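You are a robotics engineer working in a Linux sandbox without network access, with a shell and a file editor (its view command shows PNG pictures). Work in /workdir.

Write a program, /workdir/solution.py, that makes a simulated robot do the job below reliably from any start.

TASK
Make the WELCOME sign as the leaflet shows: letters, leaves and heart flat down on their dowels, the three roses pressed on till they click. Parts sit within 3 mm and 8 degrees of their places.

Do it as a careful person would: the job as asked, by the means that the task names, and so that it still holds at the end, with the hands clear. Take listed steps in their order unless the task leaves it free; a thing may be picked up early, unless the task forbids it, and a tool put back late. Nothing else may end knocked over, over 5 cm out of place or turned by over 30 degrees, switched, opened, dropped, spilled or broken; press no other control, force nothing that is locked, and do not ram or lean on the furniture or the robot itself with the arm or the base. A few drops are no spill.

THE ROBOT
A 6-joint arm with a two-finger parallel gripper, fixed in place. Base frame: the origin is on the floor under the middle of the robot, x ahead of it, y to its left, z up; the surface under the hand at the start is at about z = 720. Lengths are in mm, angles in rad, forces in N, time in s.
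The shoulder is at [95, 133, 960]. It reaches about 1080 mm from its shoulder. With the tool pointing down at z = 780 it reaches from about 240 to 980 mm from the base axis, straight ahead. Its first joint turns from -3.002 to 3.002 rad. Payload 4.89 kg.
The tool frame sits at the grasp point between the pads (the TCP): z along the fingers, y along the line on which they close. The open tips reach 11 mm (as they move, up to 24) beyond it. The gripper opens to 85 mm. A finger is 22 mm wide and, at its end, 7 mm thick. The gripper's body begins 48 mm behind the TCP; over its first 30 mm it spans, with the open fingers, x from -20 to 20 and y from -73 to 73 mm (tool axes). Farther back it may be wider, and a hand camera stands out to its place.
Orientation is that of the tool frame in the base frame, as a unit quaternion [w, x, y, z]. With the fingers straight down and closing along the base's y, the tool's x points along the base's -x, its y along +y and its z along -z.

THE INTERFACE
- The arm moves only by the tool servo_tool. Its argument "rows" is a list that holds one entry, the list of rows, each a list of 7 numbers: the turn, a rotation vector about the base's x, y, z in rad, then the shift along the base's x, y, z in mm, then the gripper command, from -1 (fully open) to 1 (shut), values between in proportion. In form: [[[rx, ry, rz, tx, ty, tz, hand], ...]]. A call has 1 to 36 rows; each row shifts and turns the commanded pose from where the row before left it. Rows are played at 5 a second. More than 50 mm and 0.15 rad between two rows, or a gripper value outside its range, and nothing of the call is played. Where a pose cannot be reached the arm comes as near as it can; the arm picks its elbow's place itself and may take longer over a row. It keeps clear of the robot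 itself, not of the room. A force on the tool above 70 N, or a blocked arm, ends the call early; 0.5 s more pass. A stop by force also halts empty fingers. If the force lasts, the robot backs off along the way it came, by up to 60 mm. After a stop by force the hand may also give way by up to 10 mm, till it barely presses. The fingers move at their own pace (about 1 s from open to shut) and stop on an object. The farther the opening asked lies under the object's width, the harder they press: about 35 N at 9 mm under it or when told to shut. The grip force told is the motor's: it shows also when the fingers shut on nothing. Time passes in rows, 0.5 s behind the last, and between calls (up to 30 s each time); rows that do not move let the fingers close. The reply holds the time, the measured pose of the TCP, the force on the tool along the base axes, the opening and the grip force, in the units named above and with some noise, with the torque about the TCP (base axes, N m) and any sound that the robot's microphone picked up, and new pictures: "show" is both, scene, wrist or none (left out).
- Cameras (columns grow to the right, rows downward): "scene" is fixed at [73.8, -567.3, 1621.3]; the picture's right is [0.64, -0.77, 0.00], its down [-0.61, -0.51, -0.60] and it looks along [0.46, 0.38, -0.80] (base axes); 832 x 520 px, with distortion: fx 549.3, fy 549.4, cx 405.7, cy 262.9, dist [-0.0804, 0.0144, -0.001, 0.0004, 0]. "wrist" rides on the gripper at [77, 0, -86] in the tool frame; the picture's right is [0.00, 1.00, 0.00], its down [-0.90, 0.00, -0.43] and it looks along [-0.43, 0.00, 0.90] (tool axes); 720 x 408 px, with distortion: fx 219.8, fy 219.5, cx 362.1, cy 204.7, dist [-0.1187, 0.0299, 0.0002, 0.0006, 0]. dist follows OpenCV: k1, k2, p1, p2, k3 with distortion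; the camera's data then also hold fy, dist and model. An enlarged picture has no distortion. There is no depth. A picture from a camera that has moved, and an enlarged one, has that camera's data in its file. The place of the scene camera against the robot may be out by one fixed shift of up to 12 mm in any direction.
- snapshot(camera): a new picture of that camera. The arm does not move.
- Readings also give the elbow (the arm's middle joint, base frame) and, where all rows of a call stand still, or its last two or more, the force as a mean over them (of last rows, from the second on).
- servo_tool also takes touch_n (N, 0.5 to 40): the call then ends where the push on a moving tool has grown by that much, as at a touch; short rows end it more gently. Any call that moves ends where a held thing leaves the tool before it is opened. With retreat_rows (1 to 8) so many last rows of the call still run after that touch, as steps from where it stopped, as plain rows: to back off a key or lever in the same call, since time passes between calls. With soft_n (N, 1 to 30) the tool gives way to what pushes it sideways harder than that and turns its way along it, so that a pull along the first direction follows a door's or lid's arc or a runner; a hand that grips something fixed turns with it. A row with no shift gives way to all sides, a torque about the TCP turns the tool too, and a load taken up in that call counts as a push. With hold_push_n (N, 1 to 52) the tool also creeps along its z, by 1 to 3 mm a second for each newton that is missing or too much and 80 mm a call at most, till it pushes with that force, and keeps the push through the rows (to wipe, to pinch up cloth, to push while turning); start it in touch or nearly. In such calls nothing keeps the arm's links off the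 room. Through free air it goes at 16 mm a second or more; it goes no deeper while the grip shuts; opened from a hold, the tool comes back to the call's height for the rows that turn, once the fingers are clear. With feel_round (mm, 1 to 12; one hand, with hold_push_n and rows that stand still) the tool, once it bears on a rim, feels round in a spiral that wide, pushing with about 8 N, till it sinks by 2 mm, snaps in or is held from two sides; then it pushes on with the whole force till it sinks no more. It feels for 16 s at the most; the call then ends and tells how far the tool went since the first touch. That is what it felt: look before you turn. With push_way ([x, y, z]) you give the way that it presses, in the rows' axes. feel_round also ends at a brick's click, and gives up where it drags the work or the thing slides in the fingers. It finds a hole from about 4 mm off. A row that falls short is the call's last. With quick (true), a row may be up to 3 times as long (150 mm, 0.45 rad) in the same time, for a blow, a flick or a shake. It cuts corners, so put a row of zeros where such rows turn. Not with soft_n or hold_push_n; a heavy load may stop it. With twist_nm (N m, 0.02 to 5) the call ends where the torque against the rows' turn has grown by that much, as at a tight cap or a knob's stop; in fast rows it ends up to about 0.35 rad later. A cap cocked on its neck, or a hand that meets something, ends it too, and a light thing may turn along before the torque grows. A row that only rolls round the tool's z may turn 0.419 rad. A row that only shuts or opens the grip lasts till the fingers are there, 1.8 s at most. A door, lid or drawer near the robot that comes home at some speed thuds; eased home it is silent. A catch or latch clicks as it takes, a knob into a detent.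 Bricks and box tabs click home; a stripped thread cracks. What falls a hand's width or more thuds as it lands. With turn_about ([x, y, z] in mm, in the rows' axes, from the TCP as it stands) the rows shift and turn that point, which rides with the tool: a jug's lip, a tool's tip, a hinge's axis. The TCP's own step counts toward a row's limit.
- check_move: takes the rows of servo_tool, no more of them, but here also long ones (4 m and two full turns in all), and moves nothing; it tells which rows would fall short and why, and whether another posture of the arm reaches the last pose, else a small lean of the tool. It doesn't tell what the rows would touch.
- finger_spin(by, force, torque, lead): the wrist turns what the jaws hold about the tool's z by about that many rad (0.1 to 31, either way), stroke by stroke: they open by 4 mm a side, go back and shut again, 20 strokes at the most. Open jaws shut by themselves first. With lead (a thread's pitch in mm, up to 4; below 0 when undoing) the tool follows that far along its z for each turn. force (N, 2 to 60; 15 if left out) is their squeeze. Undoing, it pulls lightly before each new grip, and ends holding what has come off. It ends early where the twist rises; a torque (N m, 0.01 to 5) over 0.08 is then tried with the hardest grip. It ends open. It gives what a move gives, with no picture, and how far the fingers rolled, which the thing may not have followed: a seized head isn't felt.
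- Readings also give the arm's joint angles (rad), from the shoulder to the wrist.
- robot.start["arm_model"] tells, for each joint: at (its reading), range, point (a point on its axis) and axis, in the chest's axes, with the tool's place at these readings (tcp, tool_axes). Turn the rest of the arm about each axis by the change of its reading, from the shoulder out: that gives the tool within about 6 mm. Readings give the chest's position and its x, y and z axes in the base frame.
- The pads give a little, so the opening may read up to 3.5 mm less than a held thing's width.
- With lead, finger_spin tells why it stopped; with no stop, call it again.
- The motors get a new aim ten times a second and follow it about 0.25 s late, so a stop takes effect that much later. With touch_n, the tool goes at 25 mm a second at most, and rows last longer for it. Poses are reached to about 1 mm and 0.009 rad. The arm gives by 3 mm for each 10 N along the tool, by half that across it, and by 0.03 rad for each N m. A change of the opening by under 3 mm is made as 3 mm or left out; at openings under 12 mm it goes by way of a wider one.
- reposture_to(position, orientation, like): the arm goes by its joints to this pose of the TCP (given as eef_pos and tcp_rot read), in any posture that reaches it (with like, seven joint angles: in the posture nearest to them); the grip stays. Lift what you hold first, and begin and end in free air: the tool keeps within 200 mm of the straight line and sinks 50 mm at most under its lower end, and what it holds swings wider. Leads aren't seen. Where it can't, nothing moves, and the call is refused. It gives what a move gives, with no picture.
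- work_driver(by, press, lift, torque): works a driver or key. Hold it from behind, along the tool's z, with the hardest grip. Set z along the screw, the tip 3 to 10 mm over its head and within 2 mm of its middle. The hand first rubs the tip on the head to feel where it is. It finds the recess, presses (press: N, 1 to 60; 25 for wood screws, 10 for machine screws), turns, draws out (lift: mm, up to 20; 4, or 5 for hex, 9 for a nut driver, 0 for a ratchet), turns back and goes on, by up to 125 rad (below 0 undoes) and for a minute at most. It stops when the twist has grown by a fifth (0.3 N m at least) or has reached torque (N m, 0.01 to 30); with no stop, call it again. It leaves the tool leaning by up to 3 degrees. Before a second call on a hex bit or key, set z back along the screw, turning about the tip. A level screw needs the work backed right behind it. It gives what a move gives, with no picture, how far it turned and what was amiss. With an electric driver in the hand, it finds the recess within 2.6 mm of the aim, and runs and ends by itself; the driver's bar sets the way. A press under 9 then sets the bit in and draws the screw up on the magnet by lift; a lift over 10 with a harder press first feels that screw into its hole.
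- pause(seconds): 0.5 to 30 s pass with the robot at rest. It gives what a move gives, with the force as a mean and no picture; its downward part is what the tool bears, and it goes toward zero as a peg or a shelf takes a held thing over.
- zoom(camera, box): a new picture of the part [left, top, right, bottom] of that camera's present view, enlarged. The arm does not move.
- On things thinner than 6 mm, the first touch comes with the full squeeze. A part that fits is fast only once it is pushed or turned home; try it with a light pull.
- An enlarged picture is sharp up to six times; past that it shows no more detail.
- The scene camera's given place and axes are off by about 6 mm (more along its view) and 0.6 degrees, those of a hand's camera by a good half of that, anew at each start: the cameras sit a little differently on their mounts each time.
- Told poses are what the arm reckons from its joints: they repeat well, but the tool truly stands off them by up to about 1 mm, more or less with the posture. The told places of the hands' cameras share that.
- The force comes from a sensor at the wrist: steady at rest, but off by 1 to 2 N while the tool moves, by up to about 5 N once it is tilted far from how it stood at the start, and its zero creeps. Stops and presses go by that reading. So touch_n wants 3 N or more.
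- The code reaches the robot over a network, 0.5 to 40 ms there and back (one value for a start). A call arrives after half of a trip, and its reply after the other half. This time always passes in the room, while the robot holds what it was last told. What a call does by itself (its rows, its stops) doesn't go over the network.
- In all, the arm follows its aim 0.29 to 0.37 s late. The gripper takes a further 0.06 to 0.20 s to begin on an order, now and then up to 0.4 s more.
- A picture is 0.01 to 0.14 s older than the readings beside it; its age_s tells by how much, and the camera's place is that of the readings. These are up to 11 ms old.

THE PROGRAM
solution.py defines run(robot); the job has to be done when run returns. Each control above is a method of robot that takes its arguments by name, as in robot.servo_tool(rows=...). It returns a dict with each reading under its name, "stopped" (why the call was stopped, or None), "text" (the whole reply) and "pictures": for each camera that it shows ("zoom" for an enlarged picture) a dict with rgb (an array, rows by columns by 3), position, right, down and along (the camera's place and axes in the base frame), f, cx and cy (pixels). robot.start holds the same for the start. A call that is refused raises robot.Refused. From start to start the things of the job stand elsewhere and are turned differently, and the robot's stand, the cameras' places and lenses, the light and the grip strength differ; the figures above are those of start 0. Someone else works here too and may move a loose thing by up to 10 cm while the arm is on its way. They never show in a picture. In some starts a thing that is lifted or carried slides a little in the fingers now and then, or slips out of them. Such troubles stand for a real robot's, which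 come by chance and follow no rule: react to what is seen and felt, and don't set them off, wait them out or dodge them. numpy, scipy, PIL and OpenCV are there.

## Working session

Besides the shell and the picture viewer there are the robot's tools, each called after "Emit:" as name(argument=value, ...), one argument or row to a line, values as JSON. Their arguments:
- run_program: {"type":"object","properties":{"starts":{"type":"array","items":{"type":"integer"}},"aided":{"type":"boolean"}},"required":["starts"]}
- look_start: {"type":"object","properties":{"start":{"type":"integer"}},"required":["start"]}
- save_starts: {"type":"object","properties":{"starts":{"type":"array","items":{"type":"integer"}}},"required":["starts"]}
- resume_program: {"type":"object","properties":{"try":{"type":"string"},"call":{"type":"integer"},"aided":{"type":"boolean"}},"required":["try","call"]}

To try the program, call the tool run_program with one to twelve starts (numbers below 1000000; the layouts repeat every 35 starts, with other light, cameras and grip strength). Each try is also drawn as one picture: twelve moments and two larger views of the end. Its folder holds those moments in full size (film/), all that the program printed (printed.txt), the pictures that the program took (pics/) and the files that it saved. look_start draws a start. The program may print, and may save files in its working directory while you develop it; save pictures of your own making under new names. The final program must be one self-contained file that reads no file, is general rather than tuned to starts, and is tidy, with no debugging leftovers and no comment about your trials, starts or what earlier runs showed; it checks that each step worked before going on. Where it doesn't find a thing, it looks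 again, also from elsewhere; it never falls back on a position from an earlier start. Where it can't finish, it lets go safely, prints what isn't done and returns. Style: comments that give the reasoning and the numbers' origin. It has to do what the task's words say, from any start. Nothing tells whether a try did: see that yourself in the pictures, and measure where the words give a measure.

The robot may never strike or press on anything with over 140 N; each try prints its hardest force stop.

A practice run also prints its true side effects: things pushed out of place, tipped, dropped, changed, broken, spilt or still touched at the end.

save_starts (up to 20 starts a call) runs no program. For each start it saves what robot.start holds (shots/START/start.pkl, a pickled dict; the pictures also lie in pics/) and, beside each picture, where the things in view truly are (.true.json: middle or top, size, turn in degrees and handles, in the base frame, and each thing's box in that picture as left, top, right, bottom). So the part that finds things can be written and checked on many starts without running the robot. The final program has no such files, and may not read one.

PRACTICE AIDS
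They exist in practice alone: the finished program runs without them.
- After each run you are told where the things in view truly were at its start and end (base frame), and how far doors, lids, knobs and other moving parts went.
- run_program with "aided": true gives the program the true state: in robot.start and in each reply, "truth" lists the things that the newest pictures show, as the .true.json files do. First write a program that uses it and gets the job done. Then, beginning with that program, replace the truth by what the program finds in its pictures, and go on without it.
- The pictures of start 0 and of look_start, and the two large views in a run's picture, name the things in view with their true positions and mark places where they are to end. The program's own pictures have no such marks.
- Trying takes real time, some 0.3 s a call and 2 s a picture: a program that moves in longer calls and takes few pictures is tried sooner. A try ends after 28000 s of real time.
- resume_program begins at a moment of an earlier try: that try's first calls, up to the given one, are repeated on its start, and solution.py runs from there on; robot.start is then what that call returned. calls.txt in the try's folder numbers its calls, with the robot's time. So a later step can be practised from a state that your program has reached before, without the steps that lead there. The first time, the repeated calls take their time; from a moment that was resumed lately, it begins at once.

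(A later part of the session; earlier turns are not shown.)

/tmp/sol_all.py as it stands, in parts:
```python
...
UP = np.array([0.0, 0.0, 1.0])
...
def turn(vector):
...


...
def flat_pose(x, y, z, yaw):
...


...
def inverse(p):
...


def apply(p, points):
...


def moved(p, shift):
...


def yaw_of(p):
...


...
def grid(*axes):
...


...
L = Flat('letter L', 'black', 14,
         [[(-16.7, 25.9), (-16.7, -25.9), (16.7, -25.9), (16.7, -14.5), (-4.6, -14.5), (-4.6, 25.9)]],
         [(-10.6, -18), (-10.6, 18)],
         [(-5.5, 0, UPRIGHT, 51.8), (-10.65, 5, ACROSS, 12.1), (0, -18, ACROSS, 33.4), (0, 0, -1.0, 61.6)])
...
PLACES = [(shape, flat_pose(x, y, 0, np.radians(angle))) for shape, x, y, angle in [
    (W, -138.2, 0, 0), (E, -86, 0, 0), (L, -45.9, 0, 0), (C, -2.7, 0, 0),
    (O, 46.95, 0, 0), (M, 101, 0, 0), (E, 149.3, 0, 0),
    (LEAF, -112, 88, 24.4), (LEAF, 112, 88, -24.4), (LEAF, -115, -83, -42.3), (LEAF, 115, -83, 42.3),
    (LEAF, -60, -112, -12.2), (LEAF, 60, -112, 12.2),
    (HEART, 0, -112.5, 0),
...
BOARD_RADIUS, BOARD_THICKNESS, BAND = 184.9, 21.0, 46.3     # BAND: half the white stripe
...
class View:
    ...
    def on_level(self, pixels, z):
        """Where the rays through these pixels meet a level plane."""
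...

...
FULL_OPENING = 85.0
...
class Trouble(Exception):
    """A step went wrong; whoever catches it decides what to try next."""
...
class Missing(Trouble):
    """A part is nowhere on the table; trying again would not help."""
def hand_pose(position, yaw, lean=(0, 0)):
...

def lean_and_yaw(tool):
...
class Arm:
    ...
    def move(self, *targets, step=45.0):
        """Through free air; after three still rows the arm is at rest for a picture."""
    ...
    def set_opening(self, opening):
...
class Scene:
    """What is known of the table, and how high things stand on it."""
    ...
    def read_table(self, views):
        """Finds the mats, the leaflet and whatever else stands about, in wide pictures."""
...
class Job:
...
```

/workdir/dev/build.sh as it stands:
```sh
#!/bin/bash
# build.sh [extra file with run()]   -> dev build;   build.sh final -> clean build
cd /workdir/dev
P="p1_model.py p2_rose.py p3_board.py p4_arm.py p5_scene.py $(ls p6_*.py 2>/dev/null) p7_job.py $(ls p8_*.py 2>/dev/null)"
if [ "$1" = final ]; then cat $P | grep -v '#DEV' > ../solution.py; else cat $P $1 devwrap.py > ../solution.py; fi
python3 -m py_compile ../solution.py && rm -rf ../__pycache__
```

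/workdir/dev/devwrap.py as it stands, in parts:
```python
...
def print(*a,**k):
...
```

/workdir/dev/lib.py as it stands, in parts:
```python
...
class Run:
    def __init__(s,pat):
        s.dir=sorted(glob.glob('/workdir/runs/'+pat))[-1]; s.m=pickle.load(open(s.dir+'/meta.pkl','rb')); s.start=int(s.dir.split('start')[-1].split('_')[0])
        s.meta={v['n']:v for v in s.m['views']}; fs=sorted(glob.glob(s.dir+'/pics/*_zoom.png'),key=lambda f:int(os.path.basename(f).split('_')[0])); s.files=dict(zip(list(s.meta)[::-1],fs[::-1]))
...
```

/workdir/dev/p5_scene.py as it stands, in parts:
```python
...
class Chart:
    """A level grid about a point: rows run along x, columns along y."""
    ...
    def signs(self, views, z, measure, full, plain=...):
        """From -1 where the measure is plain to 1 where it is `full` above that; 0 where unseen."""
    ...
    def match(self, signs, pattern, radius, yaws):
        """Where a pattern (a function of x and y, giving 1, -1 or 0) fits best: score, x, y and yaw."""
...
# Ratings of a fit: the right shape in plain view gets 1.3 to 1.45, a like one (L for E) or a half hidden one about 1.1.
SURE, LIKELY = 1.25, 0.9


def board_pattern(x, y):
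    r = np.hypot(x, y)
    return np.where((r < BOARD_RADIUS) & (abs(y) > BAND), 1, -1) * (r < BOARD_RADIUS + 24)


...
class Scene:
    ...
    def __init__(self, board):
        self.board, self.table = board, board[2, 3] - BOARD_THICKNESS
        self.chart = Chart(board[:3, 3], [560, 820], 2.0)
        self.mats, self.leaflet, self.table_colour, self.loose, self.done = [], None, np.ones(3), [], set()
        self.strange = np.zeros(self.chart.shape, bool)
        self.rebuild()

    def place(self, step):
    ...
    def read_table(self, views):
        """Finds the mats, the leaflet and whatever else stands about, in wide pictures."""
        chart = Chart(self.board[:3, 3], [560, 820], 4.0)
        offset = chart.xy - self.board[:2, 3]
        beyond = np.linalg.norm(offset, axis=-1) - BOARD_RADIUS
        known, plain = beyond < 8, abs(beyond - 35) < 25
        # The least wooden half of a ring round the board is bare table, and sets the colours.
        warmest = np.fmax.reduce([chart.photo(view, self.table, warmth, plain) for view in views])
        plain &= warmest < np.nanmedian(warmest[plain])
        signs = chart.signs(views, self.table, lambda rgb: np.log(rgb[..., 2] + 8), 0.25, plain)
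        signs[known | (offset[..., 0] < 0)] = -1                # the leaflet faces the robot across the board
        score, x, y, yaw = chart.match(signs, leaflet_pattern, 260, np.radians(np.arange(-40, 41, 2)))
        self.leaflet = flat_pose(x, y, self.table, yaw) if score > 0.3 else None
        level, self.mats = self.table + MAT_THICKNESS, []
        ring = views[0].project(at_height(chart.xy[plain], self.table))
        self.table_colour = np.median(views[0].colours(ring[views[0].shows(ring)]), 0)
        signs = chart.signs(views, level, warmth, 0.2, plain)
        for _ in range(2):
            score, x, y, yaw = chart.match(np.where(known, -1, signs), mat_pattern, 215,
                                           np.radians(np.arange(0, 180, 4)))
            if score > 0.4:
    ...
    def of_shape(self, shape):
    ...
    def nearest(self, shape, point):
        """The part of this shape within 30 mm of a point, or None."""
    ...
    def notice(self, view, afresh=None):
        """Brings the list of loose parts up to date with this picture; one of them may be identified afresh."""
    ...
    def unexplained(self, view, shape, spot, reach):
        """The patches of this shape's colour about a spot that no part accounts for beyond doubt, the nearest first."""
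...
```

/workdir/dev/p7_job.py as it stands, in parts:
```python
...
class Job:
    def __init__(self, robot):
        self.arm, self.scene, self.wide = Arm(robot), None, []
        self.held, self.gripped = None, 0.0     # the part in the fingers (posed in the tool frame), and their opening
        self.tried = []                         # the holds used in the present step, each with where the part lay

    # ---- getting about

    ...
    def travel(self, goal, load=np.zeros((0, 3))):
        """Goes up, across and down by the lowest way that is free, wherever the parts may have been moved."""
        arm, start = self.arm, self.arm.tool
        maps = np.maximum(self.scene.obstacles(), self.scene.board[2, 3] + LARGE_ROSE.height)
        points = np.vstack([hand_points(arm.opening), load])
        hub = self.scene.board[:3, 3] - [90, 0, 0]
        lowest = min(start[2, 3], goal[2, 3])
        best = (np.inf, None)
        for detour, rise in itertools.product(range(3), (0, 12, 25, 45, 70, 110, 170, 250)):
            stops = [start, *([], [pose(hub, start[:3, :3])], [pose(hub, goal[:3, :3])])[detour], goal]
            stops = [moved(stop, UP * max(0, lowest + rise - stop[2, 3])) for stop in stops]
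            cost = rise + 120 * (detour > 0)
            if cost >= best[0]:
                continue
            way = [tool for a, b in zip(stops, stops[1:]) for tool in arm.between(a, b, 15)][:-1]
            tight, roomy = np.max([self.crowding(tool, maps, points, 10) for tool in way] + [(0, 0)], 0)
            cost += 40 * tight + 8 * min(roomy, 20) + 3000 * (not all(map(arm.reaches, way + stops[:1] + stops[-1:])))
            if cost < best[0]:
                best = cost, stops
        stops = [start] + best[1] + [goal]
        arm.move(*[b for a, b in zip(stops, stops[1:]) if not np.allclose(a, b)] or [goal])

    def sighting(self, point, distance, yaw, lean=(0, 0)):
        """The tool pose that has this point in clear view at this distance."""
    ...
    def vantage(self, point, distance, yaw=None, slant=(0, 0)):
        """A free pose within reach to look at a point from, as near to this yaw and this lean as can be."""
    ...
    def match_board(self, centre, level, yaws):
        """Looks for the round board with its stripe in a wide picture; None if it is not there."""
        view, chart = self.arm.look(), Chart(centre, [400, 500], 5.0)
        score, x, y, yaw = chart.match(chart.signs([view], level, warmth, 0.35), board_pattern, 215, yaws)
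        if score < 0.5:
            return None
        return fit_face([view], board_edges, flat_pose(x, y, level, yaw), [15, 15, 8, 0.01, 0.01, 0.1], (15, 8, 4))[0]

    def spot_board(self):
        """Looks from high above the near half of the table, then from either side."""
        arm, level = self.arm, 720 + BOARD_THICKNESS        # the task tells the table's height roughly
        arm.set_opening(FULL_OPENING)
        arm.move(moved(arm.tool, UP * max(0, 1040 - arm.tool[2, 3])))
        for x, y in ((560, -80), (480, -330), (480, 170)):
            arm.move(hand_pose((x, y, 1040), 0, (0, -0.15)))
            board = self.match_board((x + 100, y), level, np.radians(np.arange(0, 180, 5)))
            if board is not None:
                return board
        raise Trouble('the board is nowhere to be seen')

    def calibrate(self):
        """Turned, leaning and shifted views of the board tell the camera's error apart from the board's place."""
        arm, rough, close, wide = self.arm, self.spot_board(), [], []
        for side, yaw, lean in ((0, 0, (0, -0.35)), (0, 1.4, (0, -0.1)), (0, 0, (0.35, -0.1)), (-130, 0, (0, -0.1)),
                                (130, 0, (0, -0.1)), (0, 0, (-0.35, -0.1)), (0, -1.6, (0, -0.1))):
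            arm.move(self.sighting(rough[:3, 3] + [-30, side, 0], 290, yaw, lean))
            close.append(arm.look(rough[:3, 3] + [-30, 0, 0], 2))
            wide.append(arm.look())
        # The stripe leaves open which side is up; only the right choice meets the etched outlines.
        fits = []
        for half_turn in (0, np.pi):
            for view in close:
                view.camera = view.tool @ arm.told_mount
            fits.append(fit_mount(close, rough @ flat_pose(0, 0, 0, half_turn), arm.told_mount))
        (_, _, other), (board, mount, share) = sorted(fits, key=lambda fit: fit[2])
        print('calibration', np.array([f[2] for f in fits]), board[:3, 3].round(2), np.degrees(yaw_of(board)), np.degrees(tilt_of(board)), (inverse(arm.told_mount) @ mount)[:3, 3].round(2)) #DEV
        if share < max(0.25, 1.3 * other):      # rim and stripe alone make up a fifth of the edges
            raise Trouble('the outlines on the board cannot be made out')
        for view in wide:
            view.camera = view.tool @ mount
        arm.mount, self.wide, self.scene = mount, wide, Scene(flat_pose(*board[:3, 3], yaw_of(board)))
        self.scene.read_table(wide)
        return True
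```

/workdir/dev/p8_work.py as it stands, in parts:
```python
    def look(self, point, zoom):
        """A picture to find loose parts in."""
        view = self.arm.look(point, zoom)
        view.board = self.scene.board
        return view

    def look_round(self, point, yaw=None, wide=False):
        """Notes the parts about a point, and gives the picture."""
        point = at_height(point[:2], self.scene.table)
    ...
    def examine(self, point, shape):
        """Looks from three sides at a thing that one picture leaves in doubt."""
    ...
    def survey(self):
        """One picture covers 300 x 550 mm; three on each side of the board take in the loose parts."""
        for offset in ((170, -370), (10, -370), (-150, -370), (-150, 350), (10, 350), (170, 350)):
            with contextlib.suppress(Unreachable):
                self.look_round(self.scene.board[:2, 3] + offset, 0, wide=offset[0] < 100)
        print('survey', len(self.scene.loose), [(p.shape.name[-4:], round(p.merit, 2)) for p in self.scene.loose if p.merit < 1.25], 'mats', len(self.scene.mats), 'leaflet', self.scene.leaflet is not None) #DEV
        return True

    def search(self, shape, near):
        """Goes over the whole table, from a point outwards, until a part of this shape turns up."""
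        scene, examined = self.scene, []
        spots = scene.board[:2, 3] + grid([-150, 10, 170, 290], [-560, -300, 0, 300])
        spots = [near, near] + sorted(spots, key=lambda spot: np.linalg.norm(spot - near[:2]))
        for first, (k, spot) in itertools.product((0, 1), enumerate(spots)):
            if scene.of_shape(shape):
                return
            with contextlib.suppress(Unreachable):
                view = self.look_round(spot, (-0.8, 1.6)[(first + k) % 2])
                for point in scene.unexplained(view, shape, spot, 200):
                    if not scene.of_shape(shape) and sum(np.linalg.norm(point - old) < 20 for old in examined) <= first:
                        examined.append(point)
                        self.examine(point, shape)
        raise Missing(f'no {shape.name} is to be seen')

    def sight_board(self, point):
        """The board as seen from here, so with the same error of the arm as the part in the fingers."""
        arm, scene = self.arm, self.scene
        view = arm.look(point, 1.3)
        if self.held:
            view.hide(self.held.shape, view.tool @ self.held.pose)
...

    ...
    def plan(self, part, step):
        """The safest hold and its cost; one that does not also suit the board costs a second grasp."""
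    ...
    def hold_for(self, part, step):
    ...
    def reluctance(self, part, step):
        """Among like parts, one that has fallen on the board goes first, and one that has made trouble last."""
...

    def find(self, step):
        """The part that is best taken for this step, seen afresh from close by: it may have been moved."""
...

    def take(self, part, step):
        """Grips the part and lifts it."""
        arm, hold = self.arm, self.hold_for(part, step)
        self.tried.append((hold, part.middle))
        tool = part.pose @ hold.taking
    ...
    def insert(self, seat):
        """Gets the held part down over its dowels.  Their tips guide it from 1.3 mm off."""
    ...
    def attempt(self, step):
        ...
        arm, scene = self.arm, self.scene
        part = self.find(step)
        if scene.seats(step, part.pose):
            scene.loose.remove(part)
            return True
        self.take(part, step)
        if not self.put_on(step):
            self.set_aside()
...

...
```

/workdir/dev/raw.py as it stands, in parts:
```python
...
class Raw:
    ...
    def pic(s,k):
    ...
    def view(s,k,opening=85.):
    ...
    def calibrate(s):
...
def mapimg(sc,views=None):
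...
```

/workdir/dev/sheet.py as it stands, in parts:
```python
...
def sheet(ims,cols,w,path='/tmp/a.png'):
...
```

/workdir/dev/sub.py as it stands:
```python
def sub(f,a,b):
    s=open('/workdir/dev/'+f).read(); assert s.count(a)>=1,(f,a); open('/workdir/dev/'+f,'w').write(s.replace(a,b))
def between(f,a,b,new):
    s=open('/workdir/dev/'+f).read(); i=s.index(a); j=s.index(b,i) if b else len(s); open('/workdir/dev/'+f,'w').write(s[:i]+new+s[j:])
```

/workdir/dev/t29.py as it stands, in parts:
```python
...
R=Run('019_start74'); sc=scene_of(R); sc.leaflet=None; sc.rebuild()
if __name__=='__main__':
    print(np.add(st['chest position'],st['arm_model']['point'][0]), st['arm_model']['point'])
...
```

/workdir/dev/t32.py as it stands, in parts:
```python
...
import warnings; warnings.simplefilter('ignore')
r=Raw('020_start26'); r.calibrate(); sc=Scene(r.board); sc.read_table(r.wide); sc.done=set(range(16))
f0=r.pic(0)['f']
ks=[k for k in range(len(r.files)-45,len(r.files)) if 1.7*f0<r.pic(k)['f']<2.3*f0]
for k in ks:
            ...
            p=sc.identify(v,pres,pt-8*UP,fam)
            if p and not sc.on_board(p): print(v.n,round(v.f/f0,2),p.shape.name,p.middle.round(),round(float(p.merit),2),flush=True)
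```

```bash
cd /workdir/dev; cat > t33.py <<'EOF'
from raw import *
import warnings; warnings.simplefilter('ignore')
r=Raw('020_start26'); r.calibrate(); f0=r.pic(0)['f']
ims=[]
for k in range(len(r.files)-42,len(r.files)):
    p=r.pic(k)
    if r.nums[k]>715:
        v=r.view(k); print(r.nums[k],round(p['f']/f0,2),v.tool[:3,3].round(),v.on_level(v.size/2,725).round())
        im=p['rgb'].copy(); cv2.putText(im,str(r.nums[k]),(10,50),0,1.6,(255,255,0),3); ims.append(im)
sheet(ims[:16],4,330)
EOF
python3 t33.py; grep -n "" ../runs/020_start26/calls.txt | sed -n '715,775p' | cut -d: -f2 | tr '\n' ';'
```

```text
first 3 score 0.85722166 shares [np.float64(0.2496580027359781), np.float64(0.8602223956301209)] [530.13 430.83 739.99] -44.44661396950043
717 1.83 [680. 265. 967.] [664. 308. 725.]
719 2.14 [815.  86. 859.] [852.  47. 725.]
721 3.03 [813.  48. 847.] [849.  50. 725.]
723 3.03 [837. 113. 833.] [848.  47. 725.]
725 3.03 [789. 110. 817.] [851.  47. 725.]
728 3.68 [845.  51. 791.] [845.  53. 725.]
734 3.28 [557. 474. 811.] [534. 529. 725.]
735 1.26 [557. 474. 811.] [571. 541. 725.]
738 1.25 [563. 547. 786.] [559. 556. 725.]
745 3.35 [562. 546. 812.] [556. 561. 725.]
786 1.0 [ 520.  452. 1038.] [479. 553. 725.]
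787 1.26 [ 520.  452. 1038.] [518. 462. 725.]
789 1.25 [414. 567. 899.] [423. 549. 725.]
790 1.94 [414. 567. 899.] [436. 521. 725.]
792 1.25 [479. 502. 898.] [489. 484. 725.]
793 1.94 [479. 502. 898.] [501. 457. 725.]
795 1.25 [546. 437. 900.] [555. 419. 725.]
796 1.94 [546. 437. 900.] [568. 391. 725.]
798 1.25 [619. 365. 899.] [628. 348. 725.]
799 1.94 [619. 365. 899.] [640. 319. 725.]
832 1.0 [ 521.  452. 1039.] [479. 556. 725.]
833 1.25 [ 521.  452. 1039.] [516. 464. 725.]
835 1.25 [414. 567. 898.] [423. 549. 725.]
836 1.94 [414. 567. 898.] [436. 521. 725.]
838 1.25 [479. 502. 899.] [489. 484. 725.]
839 1.94 [479. 502. 899.] [501. 457. 725.]
841 1.25 [547. 436. 899.] [555. 418. 725.]
842 1.94 [547. 436. 899.] [567. 391. 725.]
844 1.25 [619. 366. 899.] [627. 348. 725.]
845 1.94 [619. 366. 899.] [641. 319. 725.]
878 1.0 [ 521.  452. 1038.] [479. 553. 725.]
879 1.25 [ 521.  452. 1038.] [518. 463. 725.]
881 1.26 [414. 568. 900.] [424. 550. 725.]
882 1.94 [414. 568. 900.] [437. 522. 725.]
884 1.25 [480. 502. 899.] [489. 484. 725.]
885 1.94 [480. 502. 899.] [501. 457. 725.]
887 1.25 [546. 437. 900.] [555. 419. 725.]
888 1.94 [546. 437. 900.] [568. 390. 725.]
890 1.26 [619. 365. 899.] [628. 348. 725.]
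891 1.94 [619. 365. 899.] [640. 319. 725.]
715 1524.8 s servo_tool;716 1526.0 s servo_tool;717 1529.4 s servo_tool;718 1531.0 s servo_tool;719 1532.2 s servo_tool;720 1535.6 s servo_tool;721 1537.4 s servo_tool;722 1538.6 s servo_tool;723 1542.0 s servo_tool;724 1543.8 s servo_tool;725 1545.0 s servo_tool;726 1548.6 s servo_tool;727 1550.4 s servo_tool;728 1551.6 s servo_tool;729 1553.7 s servo_tool;730 1553.7 s zoom;731 1553.8 s zoom;732 1556.2 s servo_tool;733 1556.2 s zoom;734 1556.3 s zoom;735 1558.5 s servo_tool;736 1558.5 s zoom;737 1558.6 s zoom;738 1560.7 s servo_tool;739 1560.7 s zoom;740 1560.8 s zoom;741 1562.8 s servo_tool;742 1562.8 s zoom;743 1562.9 s zoom;744 1566.4 s servo_tool;745 1568.2 s servo_tool;746 1569.4 s servo_tool;747 1572.9 s servo_tool;748 1574.7 s servo_tool;749 1575.9 s servo_tool;750 1579.4 s servo_tool;751 1581.2 s servo_tool;752 1582.4 s servo_tool;753 1585.8 s servo_tool;754 1587.6 s servo_tool;755 1588.8 s servo_tool;756 1592.3 s servo_tool;757 1593.9 s servo_tool;758 1595.1 s servo_tool;759 1598.4 s servo_tool;760 1600.2 s servo_tool;761 1601.4 s servo_tool;762 1605.1 s servo_tool;763 1606.9 s servo_tool;764 1608.1 s servo_tool;765 1611.4 s servo_tool;766 1613.2 s servo_tool;767 1614.4 s servo_tool;768 1618.1 s servo_tool;769 1619.8 s servo_tool;770 1621.0 s servo_tool;771 1624.5 s servo_tool;772 1626.3 s servo_tool;773 1627.5 s servo_tool;774 1629.8 s servo_tool;775 1629.8 s zoom;
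```

View /tmp/a.png

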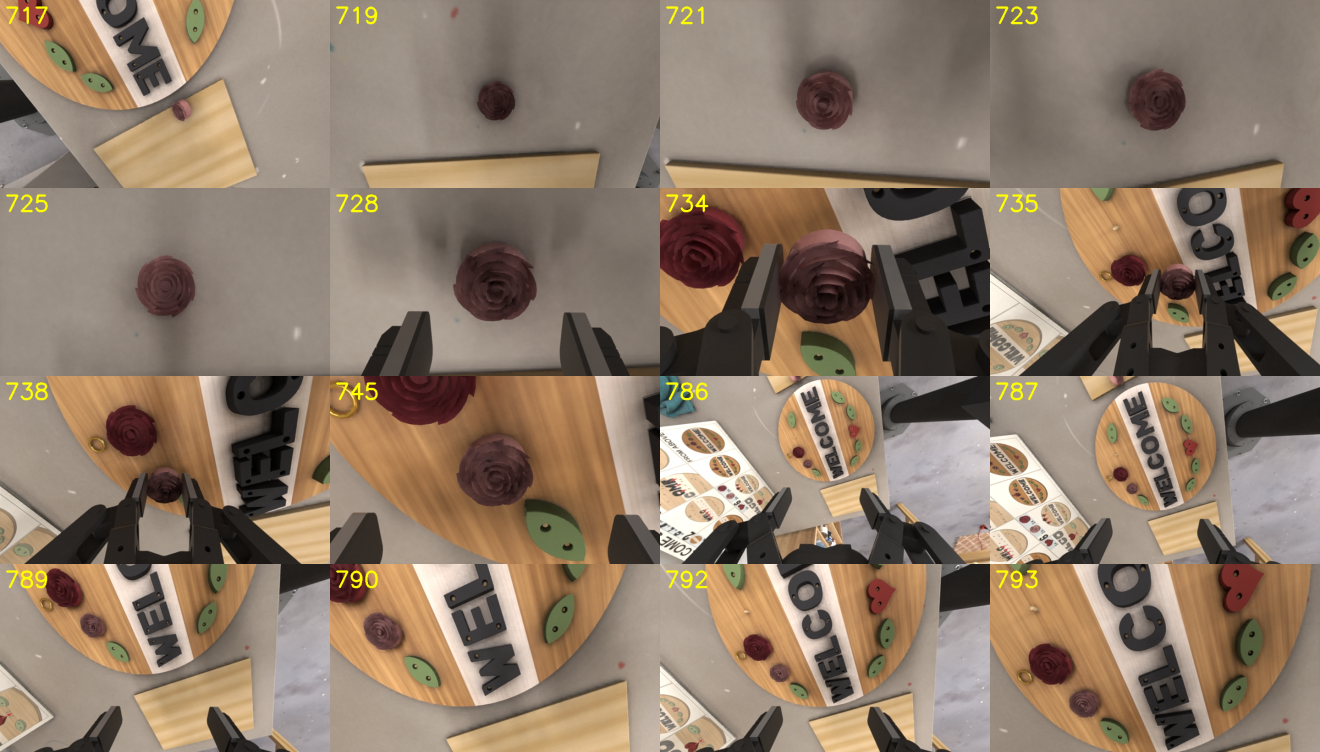

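```bash
cd /workdir/dev; sed -i 's/range(len(r.files)-45,len(r.files))/range(r.first+14,len(r.files)-45)/; s/if p and not sc.on_board(p)/if p and np.linalg.norm(p.middle[:2])>1000/' t32.py; (timeout 560 python3 t32.py > /tmp/t32.out 2>&1 &) ; sleep 8
cat > /tmp/ed.py <<'EOF'
import sys; sys.path.insert(0,'/workdir/dev')
from sub import sub, between
# --- scene: nothing tied to the base's axes
sub('p5_scene.py', "self.chart = Chart(board[:3, 3], [560, 820], 2.0)", "self.chart = Chart(board[:3, 3], [TABLE_REACH] * 2, 2.0)")
sub('p5_scene.py', "chart = Chart(self.board[:3, 3], [560, 820], 4.0)", "chart = Chart(self.board[:3, 3], [TABLE_REACH] * 2, 4.0)")
sub('p5_scene.py', """        signs[known | (offset[..., 0] < 0)] = -1                # the leaflet faces the robot across the board
        score, x, y, yaw = chart.match(signs, leaflet_pattern, 260, np.radians(np.arange(-40, 41, 2)))
""", """        # The leaflet stands behind the board and faces the reader.  What is unseen is no sign of it.
        signs[known | (offset @ self.board[:2, 1] < 0) | (beyond > 400) | (signs == 0)] = -1
        yaws = heading_of(self.board) + np.radians(np.arange(-40, 41, 2))
        score, x, y, yaw = chart.match(signs + 1, leaflet_pattern, 260, yaws)
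""")
sub('p5_scene.py', """def board_pattern(x, y):""", """def heading_of(board):
    \"\"\"The way that a reader of the sign faces.  The table is laid out by it, however it stands to the robot.\"\"\"
    return yaw_of(board) + np.pi / 2


def board_pattern(x, y):""")
sub('p5_scene.py', "SURE, LIKELY = 1.25, 0.9\n", "SURE, LIKELY = 1.25, 0.9\nTABLE_REACH = 820       # from the board's middle: the farthest parts, and room for the hand beyond them\n")
# --- job
sub('p7_job.py', "hub = self.scene.board[:3, 3] - [90, 0, 0]", "hub = apply(self.scene.board, [0, -90, 0])      # far from the leaflet and from the table's ends")
sub('p7_job.py', "Chart(centre, [400, 500], 5.0)", "Chart(centre, [550, 550], 5.0)")
between('p7_job.py', "    def spot_board(self):", "        # The stripe leaves open", '''    def spot_board(self):
        """Looks from high above the table, ahead and then to either side; the board's y is to point away."""
        arm, level = self.arm, 720 + BOARD_THICKNESS        # the task tells the table's height roughly
        arm.set_opening(FULL_OPENING)
        arm.move(moved(arm.tool, UP * max(0, 1040 - arm.tool[2, 3])))
        for bearing in (-0.12, 0.65, -0.65, -1.3, 0.15, 1.3):
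            facing = flat_pose(0, 0, 0, bearing)
            aim = apply(facing, [680, 0, level])
            arm.move(facing @ hand_pose((570, 0, 1040), 0, (0, -0.15)))
            board = self.match_board(aim, level, np.radians(np.arange(0, 180, 5)))
            if board is not None and np.linalg.norm(board[:3, 3] - aim) < 330:      # farther out it is seen badly
                return board @ flat_pose(0, 0, 0, np.pi * (board[:2, 1] @ board[:2, 3] < 0))
        raise Trouble('the board is nowhere to be seen')

    def calibrate(self):
        """Turned, leaning and shifted views of the board tell the camera's error apart from the board's place."""
        arm, rough, close, wide = self.arm, self.spot_board(), [], []
        heading = heading_of(rough)
        for side, yaw, lean in ((0, 0, (0, -0.35)), (0, 1.4, (0, -0.1)), (0, 0, (0.35, -0.1)), (130, 0, (0, -0.1)),
                                (-130, 0, (0, -0.1)), (0, 0, (-0.35, -0.1)), (0, -1.6, (0, -0.1))):
            arm.move(self.sighting(apply(rough, [side, -30, 0]), 290, heading + yaw, turn(heading * UP)[:2, :2] @ lean))
            close.append(arm.look(apply(rough, [0, -30, 0]), 2))
            wide.append(arm.look())
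''')
sub('p7_job.py', """        self.tried = []                         # the holds used in the present step, each with where the part lay
""", """        self.tried = []                         # the holds used in the present step, each with where the part lay
        self.barred = []                        # the spots that the hand could not get to in the present step
""")
sub('p8_work.py', """        for offset in ((170, -370), (10, -370), (-150, -370), (-150, 350), (10, 350), (170, 350)):
            with contextlib.suppress(Unreachable):
                self.look_round(self.scene.board[:2, 3] + offset, 0, wide=offset[0] < 100)
""", """        board = self.scene.board
        for x, y in ((370, 170), (370, 10), (370, -150), (-350, -150), (-350, 10), (-350, 170)):
            with contextlib.suppress(Unreachable):
                self.look_round(apply(board, [x, y, 0]), heading_of(board), wide=y < 100)
""")
between('p8_work.py', "    def search(self, shape, near):", "    def sight_board", '''    def candidates(self, shape):
        return [part for part in self.scene.of_shape(shape)
                if all(np.linalg.norm(part.middle - spot) > 20 for spot in self.barred)]

    def search(self, shape, near):
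        """Goes over the whole table, from a point outwards, until a part of this shape turns up."""
        scene, examined = self.scene, []
        spots = apply(scene.board, grid([560, 300, 0, -300], [-150, 10, 170, 290], [0]))
        spots = [near, near] + sorted(spots, key=lambda spot: np.linalg.norm(spot[:2] - near[:2]))
        for again, (k, spot) in itertools.product((0, 1), enumerate(spots)):
            if self.candidates(shape):
                return
            with contextlib.suppress(Unreachable):
                view = self.look_round(spot, heading_of(scene.board) + (-0.8, 1.6)[(again + k) % 2])
                for point in scene.unexplained(view, shape, spot, 200):
                    looks = sum(np.linalg.norm(point - old) < 20 for old in examined)
                    if looks <= again and not self.candidates(shape):
                        examined.append(point)
                        self.examine(point, shape)
        raise Missing(f'no {shape.name} is to be seen within reach')

''')
between('p8_work.py', "    def find(self, step):", "    def take(self", '''    def look_closely(self, part, step):
        """Sees a part afresh from close by, since it may have been moved; None if it is not there."""
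        scene, shape, near, hold = self.scene, part.shape, part.middle, self.plan(part, step)[1]
        self.travel(self.vantage(near, 210, hold and lean_and_yaw(part.pose @ hold.taking)[1]))
        view = self.look(near, 2.2)
        scene.notice(view, part)
        part = scene.nearest(shape, near)
        if scene.unexplained(view, shape, near, 25) or part and (part.upset or self.tried):
            self.examine(part.middle if part else near, shape)
            part = scene.nearest(shape, near)
        return part

    def find(self, step):
        """The part that is best taken for this step, and the hold for it."""
        shape, near = PLACES[step][0], self.arm.tool[:3, 3]
        for _ in range(4):
            self.search(shape, near)
            part = min(self.candidates(shape), key=lambda part: self.reluctance(part, step))
            spot = part.middle
            try:
                part = self.look_closely(part, step)
                if part:
                    return part, self.hold_for(part, step)
                near = spot
                print('   not there any more:', shape.name, DEV['n'], near) #DEV
            except Unreachable:     # it may be a misreading of something far off, with the true part still unseen
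                self.barred.append(spot)
                print('   barred:', shape.name, DEV['n'], spot) #DEV
        raise Trouble(f'the {shape.name} keeps out of sight')

''')
sub('p8_work.py', """    def take(self, part, step):
        \"\"\"Grips the part and lifts it.\"\"\"
        arm, hold = self.arm, self.hold_for(part, step)
""", """    def take(self, part, hold):
        \"\"\"Grips the part and lifts it.\"\"\"
        arm = self.arm
""")
sub('p8_work.py', "        part = self.find(step)\n", "        part, hold = self.find(step)\n")
sub('p8_work.py', "        self.take(part, step)\n", "        self.take(part, hold)\n")
sub('p8_work.py', "                self.tried = []\n", "                self.tried, self.barred = [], []\n")
EOF
python3 /tmp/ed.py; grep -n "step" p8_work.py | sed -n '1,200p' | grep -n -i "take\|find" ; sed -n '/def take/,/def carry/p' p8_work.py; sed -n '/def attempt/,/def inspect/p' p8_work.py
```

```text
15:143:    def find(self, step):
16:144:        """The part that is best taken for this step, and the hold for it."""
49:421:        part, hold = self.find(step)
54:436:        """Looks the sign over from above, and takes back the steps that do not hold."""
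60:453:        """Goes through the leaflet's steps, and again for whatever the inspection finds wanting."""
    def take(self, part, hold):
        """Grips the part and lifts it."""
        arm = self.arm
        self.tried.append((hold, part.middle))
        tool = part.pose @ hold.taking
        out = -tool[:3, 2]
        self.travel(moved(tool, HOVER * out))
        arm.set_opening(hold.opening)
        # Seen with the hand turned as for the grasp, the arm's own error drops out.
        view = self.look(part.middle, 3.5)
        placed, share = refit(view, part.shape, part.pose)
        print('%-10s n%d at' % (part.shape.name, view.n), placed[:3, 3].round(), 'tilt %.0f plan %.1f hold %.1f lean %.0f w %.0f share %.2f/%.2f shift %.1f' % (np.degrees(tilt_of(placed)), DEV['plan'], hold.cost, np.degrees(np.linalg.norm(lean_and_yaw(tool)[0])), hold.width, part.merit, share, apart(placed, part.pose)), end=' ') #DEV
        DEV['notes'].append(('take', view.n, part.shape.name, placed)) #DEV
        if share < 0.55 or apart(placed, part.pose) > 5:
            raise Trouble(f'the {part.shape.name} is no longer where it was')
        part.pose, tool = placed, placed @ hold.taking
        held, unloaded = hold.held, arm.force[2]
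        if arm.feel(tool, 6, 5, via=moved(tool, 22 * out)):
            # The rim of a mat may stop a finger and still leave wall enough.  The tips reach farther as they shut.
            arm.move(moved(arm.tool, out * (0.3 + tip_reach(hold.width) - tip_reach(hold.opening))))
            short = (arm.tool - tool)[:3, 3] @ placed[:3, :3]
            print('short', short, end=' ') #DEV
            if hold.depth - short @ hold.outward < 2.2:
                arm.move(moved(arm.tool, HOVER * out))
                raise Trouble('the fingers met something')
            held = moved(held, short)
        arm.set_opening(hold.width - 10)        # 9 mm under the width gives the full squeeze
        print('grip %.1f f %.0f' % (arm.opening - hold.width, arm.reply['grasp_force']), arm.force) #DEV
        if abs(arm.opening - hold.width) > 5:
            arm.set_opening(max(hold.opening, arm.opening + 5))
            arm.move(moved(arm.tool, HOVER * out))
            raise Trouble('the fingers closed on something else')
        self.scene.loose.remove(part)
        self.held, self.gripped = Part(part.shape, inverse(held)), arm.opening
        start, free = arm.tool, moved(arm.tool, 10 * UP)
        if arm.feel(free, 3.5, 5) and arm.force[2] < unloaded - 3:
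            # Fallen askew onto a dowel, a part can jam there and lift the board, which weighs 8 N.
            print('   stuck', arm.force, unloaded) #DEV
            arm.move(start)
            self.scene.loose.append(part)
            self.let_go()
            raise Trouble(f'the {part.shape.name} is caught on something')
        arm.move(free, moved(free, 30 * unit(out + UP)), step=15)

    def carry(self, goal):
    def attempt(self, step):
        """One go at a step; tells whether the part is then seen at its place."""
        arm, scene = self.arm, self.scene
        part, hold = self.find(step)
        if scene.seats(step, part.pose):
            scene.loose.remove(part)
            return True
        self.take(part, hold)
        if not self.put_on(step):
            self.set_aside()
            return False
        if self.sits(step, arm.look(apply(scene.place(step), UP * part.shape.height / 2), 3.2)):
            return True
        self.refind_board()
        self.look_round(scene.place(step)[:3, 3])
        return False

    def inspect(self):
```

```bash
cd /workdir/dev; cat > t34.py <<'EOF'
from raw import *
import warnings,io,contextlib; warnings.simplefilter('ignore')
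from multiprocessing import Pool
_m=Chart.match; S=[]
def m(s,signs,pattern,*a):
    o=_m(s,signs,pattern,*a)
    if pattern is leaflet_pattern: S.append(round(float(o[0]),2))
    return o
Chart.match=m
def case(a):
    S.clear(); r=Raw(a)
    with contextlib.redirect_stdout(io.StringIO()): r.calibrate()
    out=[]
    for n in (7,len(r.wide)):
        sc=Scene(r.board); sc.read_table(r.wide[:n]); L=sc.leaflet
        if L is not None: L=inverse(r.board)@L; out.append((L[:2,3].round(),round(np.degrees(yaw_of(L))-90),len(sc.mats)))
        else: out.append(None)
    old=None
    if os.path.exists(r.dir+'/meta.pkl'):
        mm=pickle.load(open(r.dir+'/meta.pkl','rb')); L=inverse(r.board)@mm['leaflet']; old=(L[:2,3].round(),round(np.degrees(yaw_of(L))-90))
    print(a,S,out,'old',old,flush=True)
    im=mapimg(sc,r.wide); cv2.putText(im,a,(10,50),0,1.5,(255,255,0),3); return im
if __name__=='__main__':
    with Pool(2) as p: ims=p.map(case,sys.argv[1:],1)
    sheet(ims,4,400)
EOF
time python3 t34.py 020_start2{0,1,2,3,4,5,6,7,8,9} 019_start7{0,1,2,3,7,9}; cat /tmp/t32.out
```

```text
020_start20 [0.71, 0.68] [(array([ 16., 236.]), 4, 2), (array([ 12., 236.]), 4, 2)] old None
020_start21 [0.56, 0.58] [(array([ 52., 212.]), 0, 2), (array([ 52., 212.]), 0, 2)] old None
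020_start22 [0.52, 0.54] [(array([ 13., 220.]), 2, 2), (array([  9., 220.]), 2, 2)] old None
020_start23 [0.69, 0.68] [(array([ 61., 237.]), 2, 2), (array([ 41., 233.]), 2, 2)] old None
020_start24 [0.71, 0.61] [(array([ 24., 236.]), 8, 2), (array([ 18., 235.]), 8, 2)] old None
020_start25 [0.77, 0.76] [(array([ 51., 242.]), -2, 2), (array([ 47., 242.]), -2, 2)] old None
020_start26 [0.66, 0.57] [(array([ -4., 221.]), 2, 2), (array([  2., 221.]), 2, 2)] old None
020_start27 [0.81, 0.79] [(array([ 16., 240.]), -4, 2), (array([ 16., 240.]), -4, 2)] old None
020_start28 [0.63, 0.52] [(array([ 27., 235.]), 2, 2), (array([ 27., 235.]), 2, 2)] old None
020_start29 [0.71, 0.71] [(array([ -9., 236.]), 8, 2), (array([ -5., 236.]), 8, 2)] old None
019_start70 [0.58, 0.58] [(array([ -8., 216.]), 0, 2), (array([ -4., 212.]), 0, 2)] old (array([ -8., 213.]), 0)
019_start71 [0.79, 0.79] [(array([  5., 252.]), 8, 2), (array([  9., 252.]), 8, 2)] old (array([ 10., 252.]), 10)
019_start72 [0.51, 0.52] [(array([  0., 216.]), -2, 2), (array([  4., 216.]), -2, 2)] old (array([  3., 216.]), 0)
019_start73 [0.65, 0.67] [(array([ -4., 236.]), 0, 2), (array([ -4., 232.]), 0, 2)] old (array([ -7., 233.]), 0)
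019_start77 [0.74, 0.73] [(array([  8., 236.]), 6, 2), (array([  8., 236.]), 6, 2)] old (array([  7., 235.]), 6)
019_start79 [0.61, 0.62] [(array([ 80., 241.]), 8, 2), (array([ 52., 237.]), 6, 2)] old (array([ 56., 238.]), 7)
first 3 score 0.85722166 shares [np.float64(0.2496580027359781), np.float64(0.8602223956301209)] [530.13 430.83 739.99] -44.44661396950043
452 1.83 small rose [846. 786. 730.] 1.07
452 1.83 small rose [759. 919. 730.] 1.01
452 1.83 small rose [810. 837. 730.] 1.2
real	0m55.699s
user	1m36.163s
sys	0m8.289s
```

View /tmp/a.png

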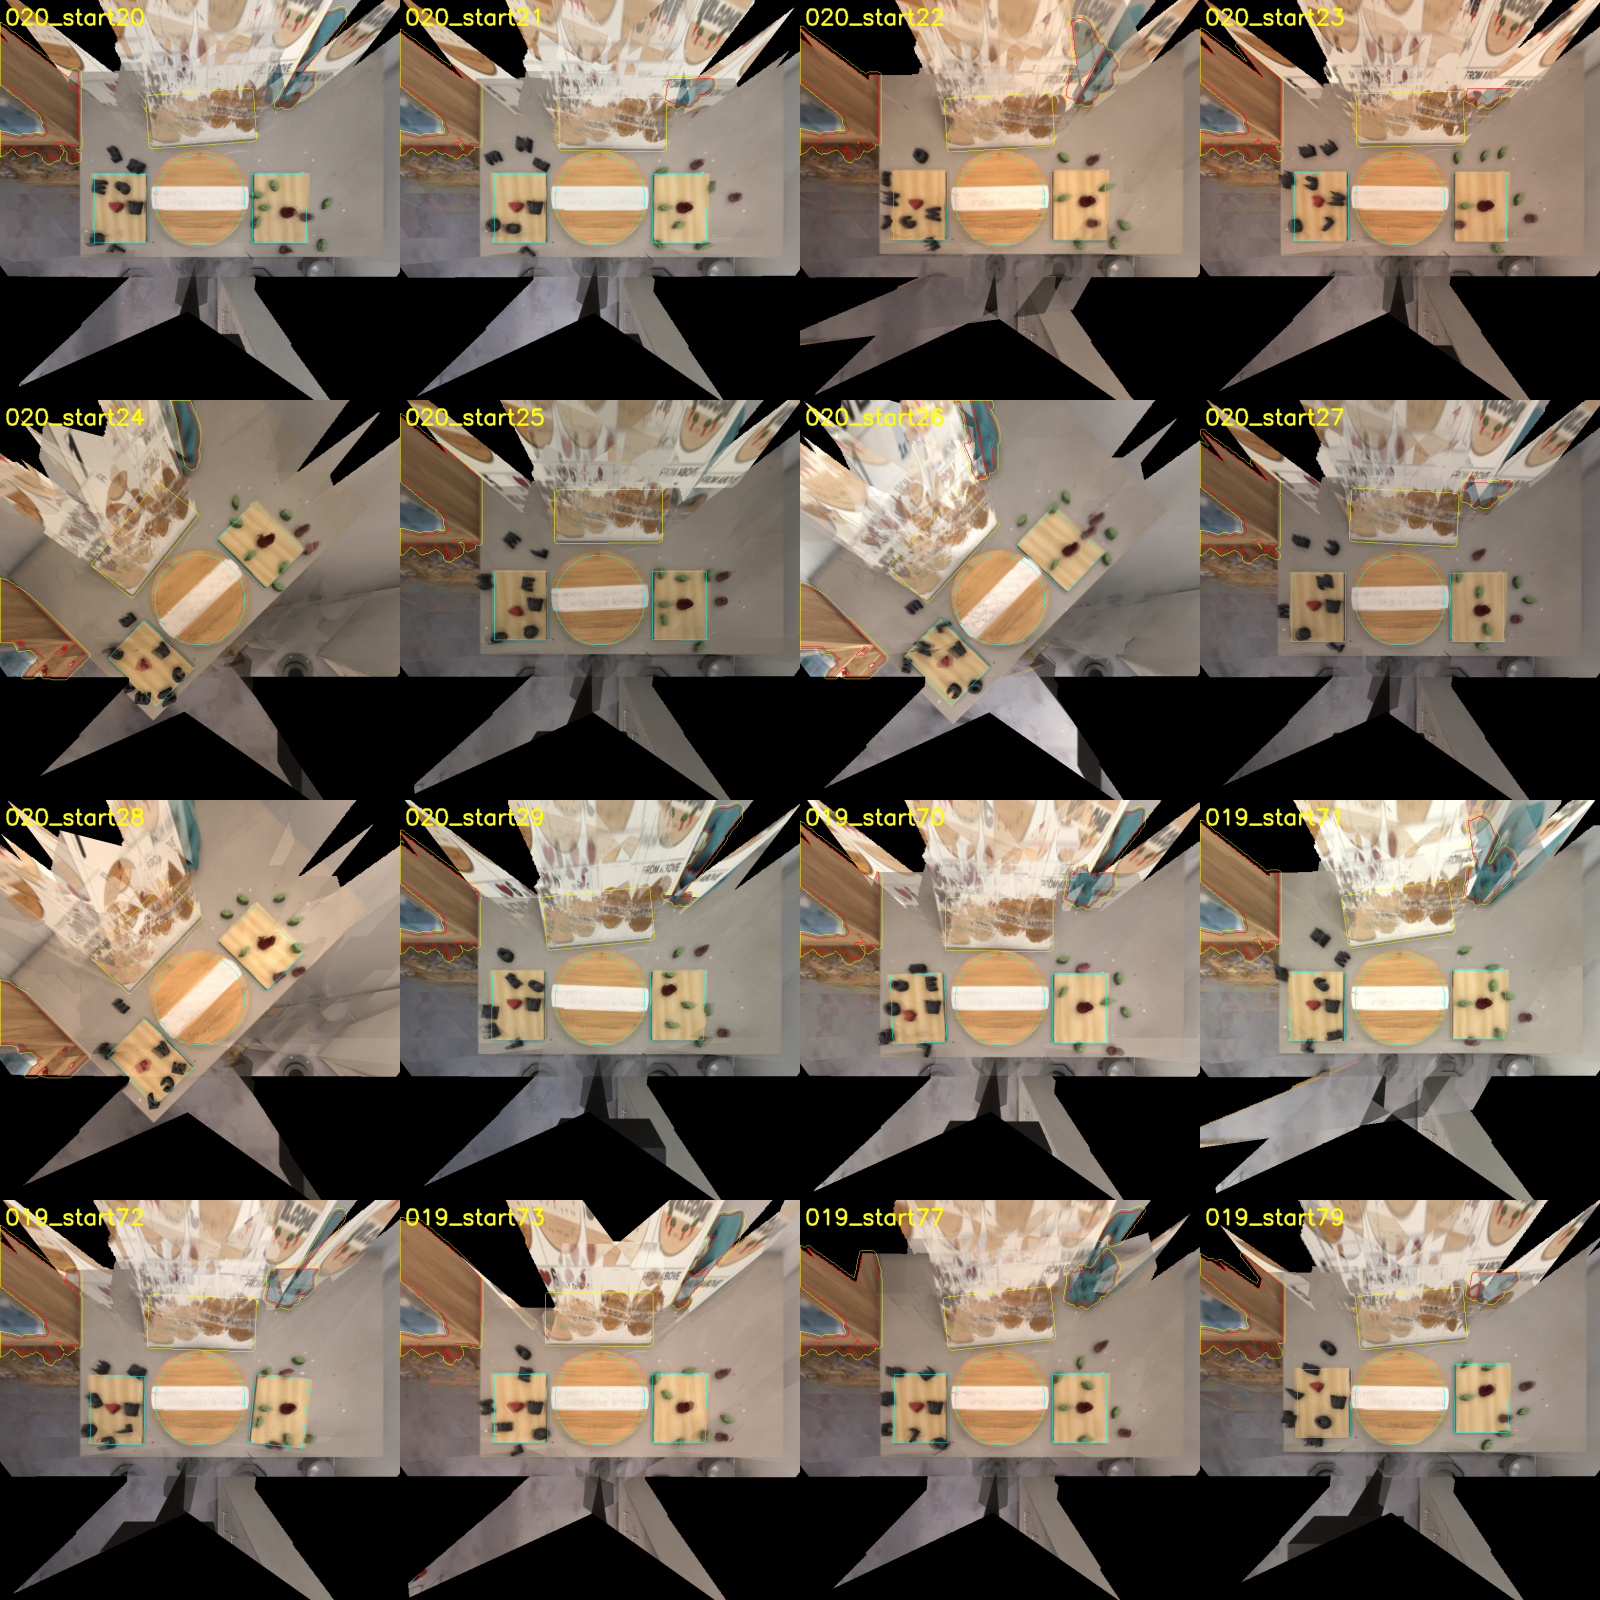

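```bash
cd /workdir/dev
grep -n "DEV_CLOCK" x_all.py devwrap.py p*.py | head; echo "DEV_CLOCK=2600" >> x_all.py; ./build.sh x_all.py; awk 'length>120 && !/#DEV/' p*.py; cat brief.py
```

```text
devwrap.py:25:            if out.get('clock',0)>globals().get('DEV_CLOCK',1300): raise _Limit()
import sys,re,glob
# prints only what is out of the ordinary in a run's log
for d in sorted(glob.glob('/workdir/runs/'+sys.argv[1]+'*')):
    print('==',d.split('/')[-1]); last=None; shown=True; hs=[]
    for l in open(d+'/log.txt'):
        l=l.rstrip(); odd=True
        m=re.match(r'(\S.*?) +n\d+ at.*plan ([\d.]+).*share ([\d.]+)/([\d.]+) shift ([\d.]+) grip (-?[\d.]+)',l)
        if m:
            last=l; shown=False; odd=float(m[2])>5 or float(m[4])<.7 or float(m[3])<1.15 or float(m[5])>2 or abs(float(m[6]))>2
            if odd: print(l[:170]); shown=True
            continue
        m=re.match(r' +held n\d+ share ([\d.]+) d \[(.*?)\] \[(.*?)\] \| board n\d+ \[(.*?)\] \[(.*?)\]',l)
        if m:
            f=lambda s:[float(x) for x in s.split()]
            odd=float(m[1])<.65 or max(map(abs,f(m[2])))>2.2 or max(map(abs,f(m[3])))>5 or min(f(m[4])[:2])<.55 or max(map(abs,f(m[5])))>2.5
        m=re.match(r' +lower n\d+ h (-?[\d.]+)',l)
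        if m: odd=not -2<float(m[1])<3.2
        m=re.match(r' +sits (\d+) n\d+ share ([\d.]+) \[(.*?)\]',l)
        if m: odd=float(m[2])<.62 or max(abs(float(x)) for x in m[3].split())>2.5
        if re.match(r' +press h|calibration|   \[call \d+ heard: \[.heard: snap.\]|\| board',l): odd=l.startswith('| board') and min(float(x) for x in l.split('[')[1].split(']')[0].split()[:2])<.55
        m=re.match(r' +pressed h (\S+) \[(.*?)\]',l)
        if m: hs.append(m[2].split()[2]); odd=False
        if odd:
            if not shown and last and not l.startswith(('Not done','The sign')): print(last[:150]); shown=True
            print(l[:190].replace('np.float64',''))
    print('   press forces',hs)
```

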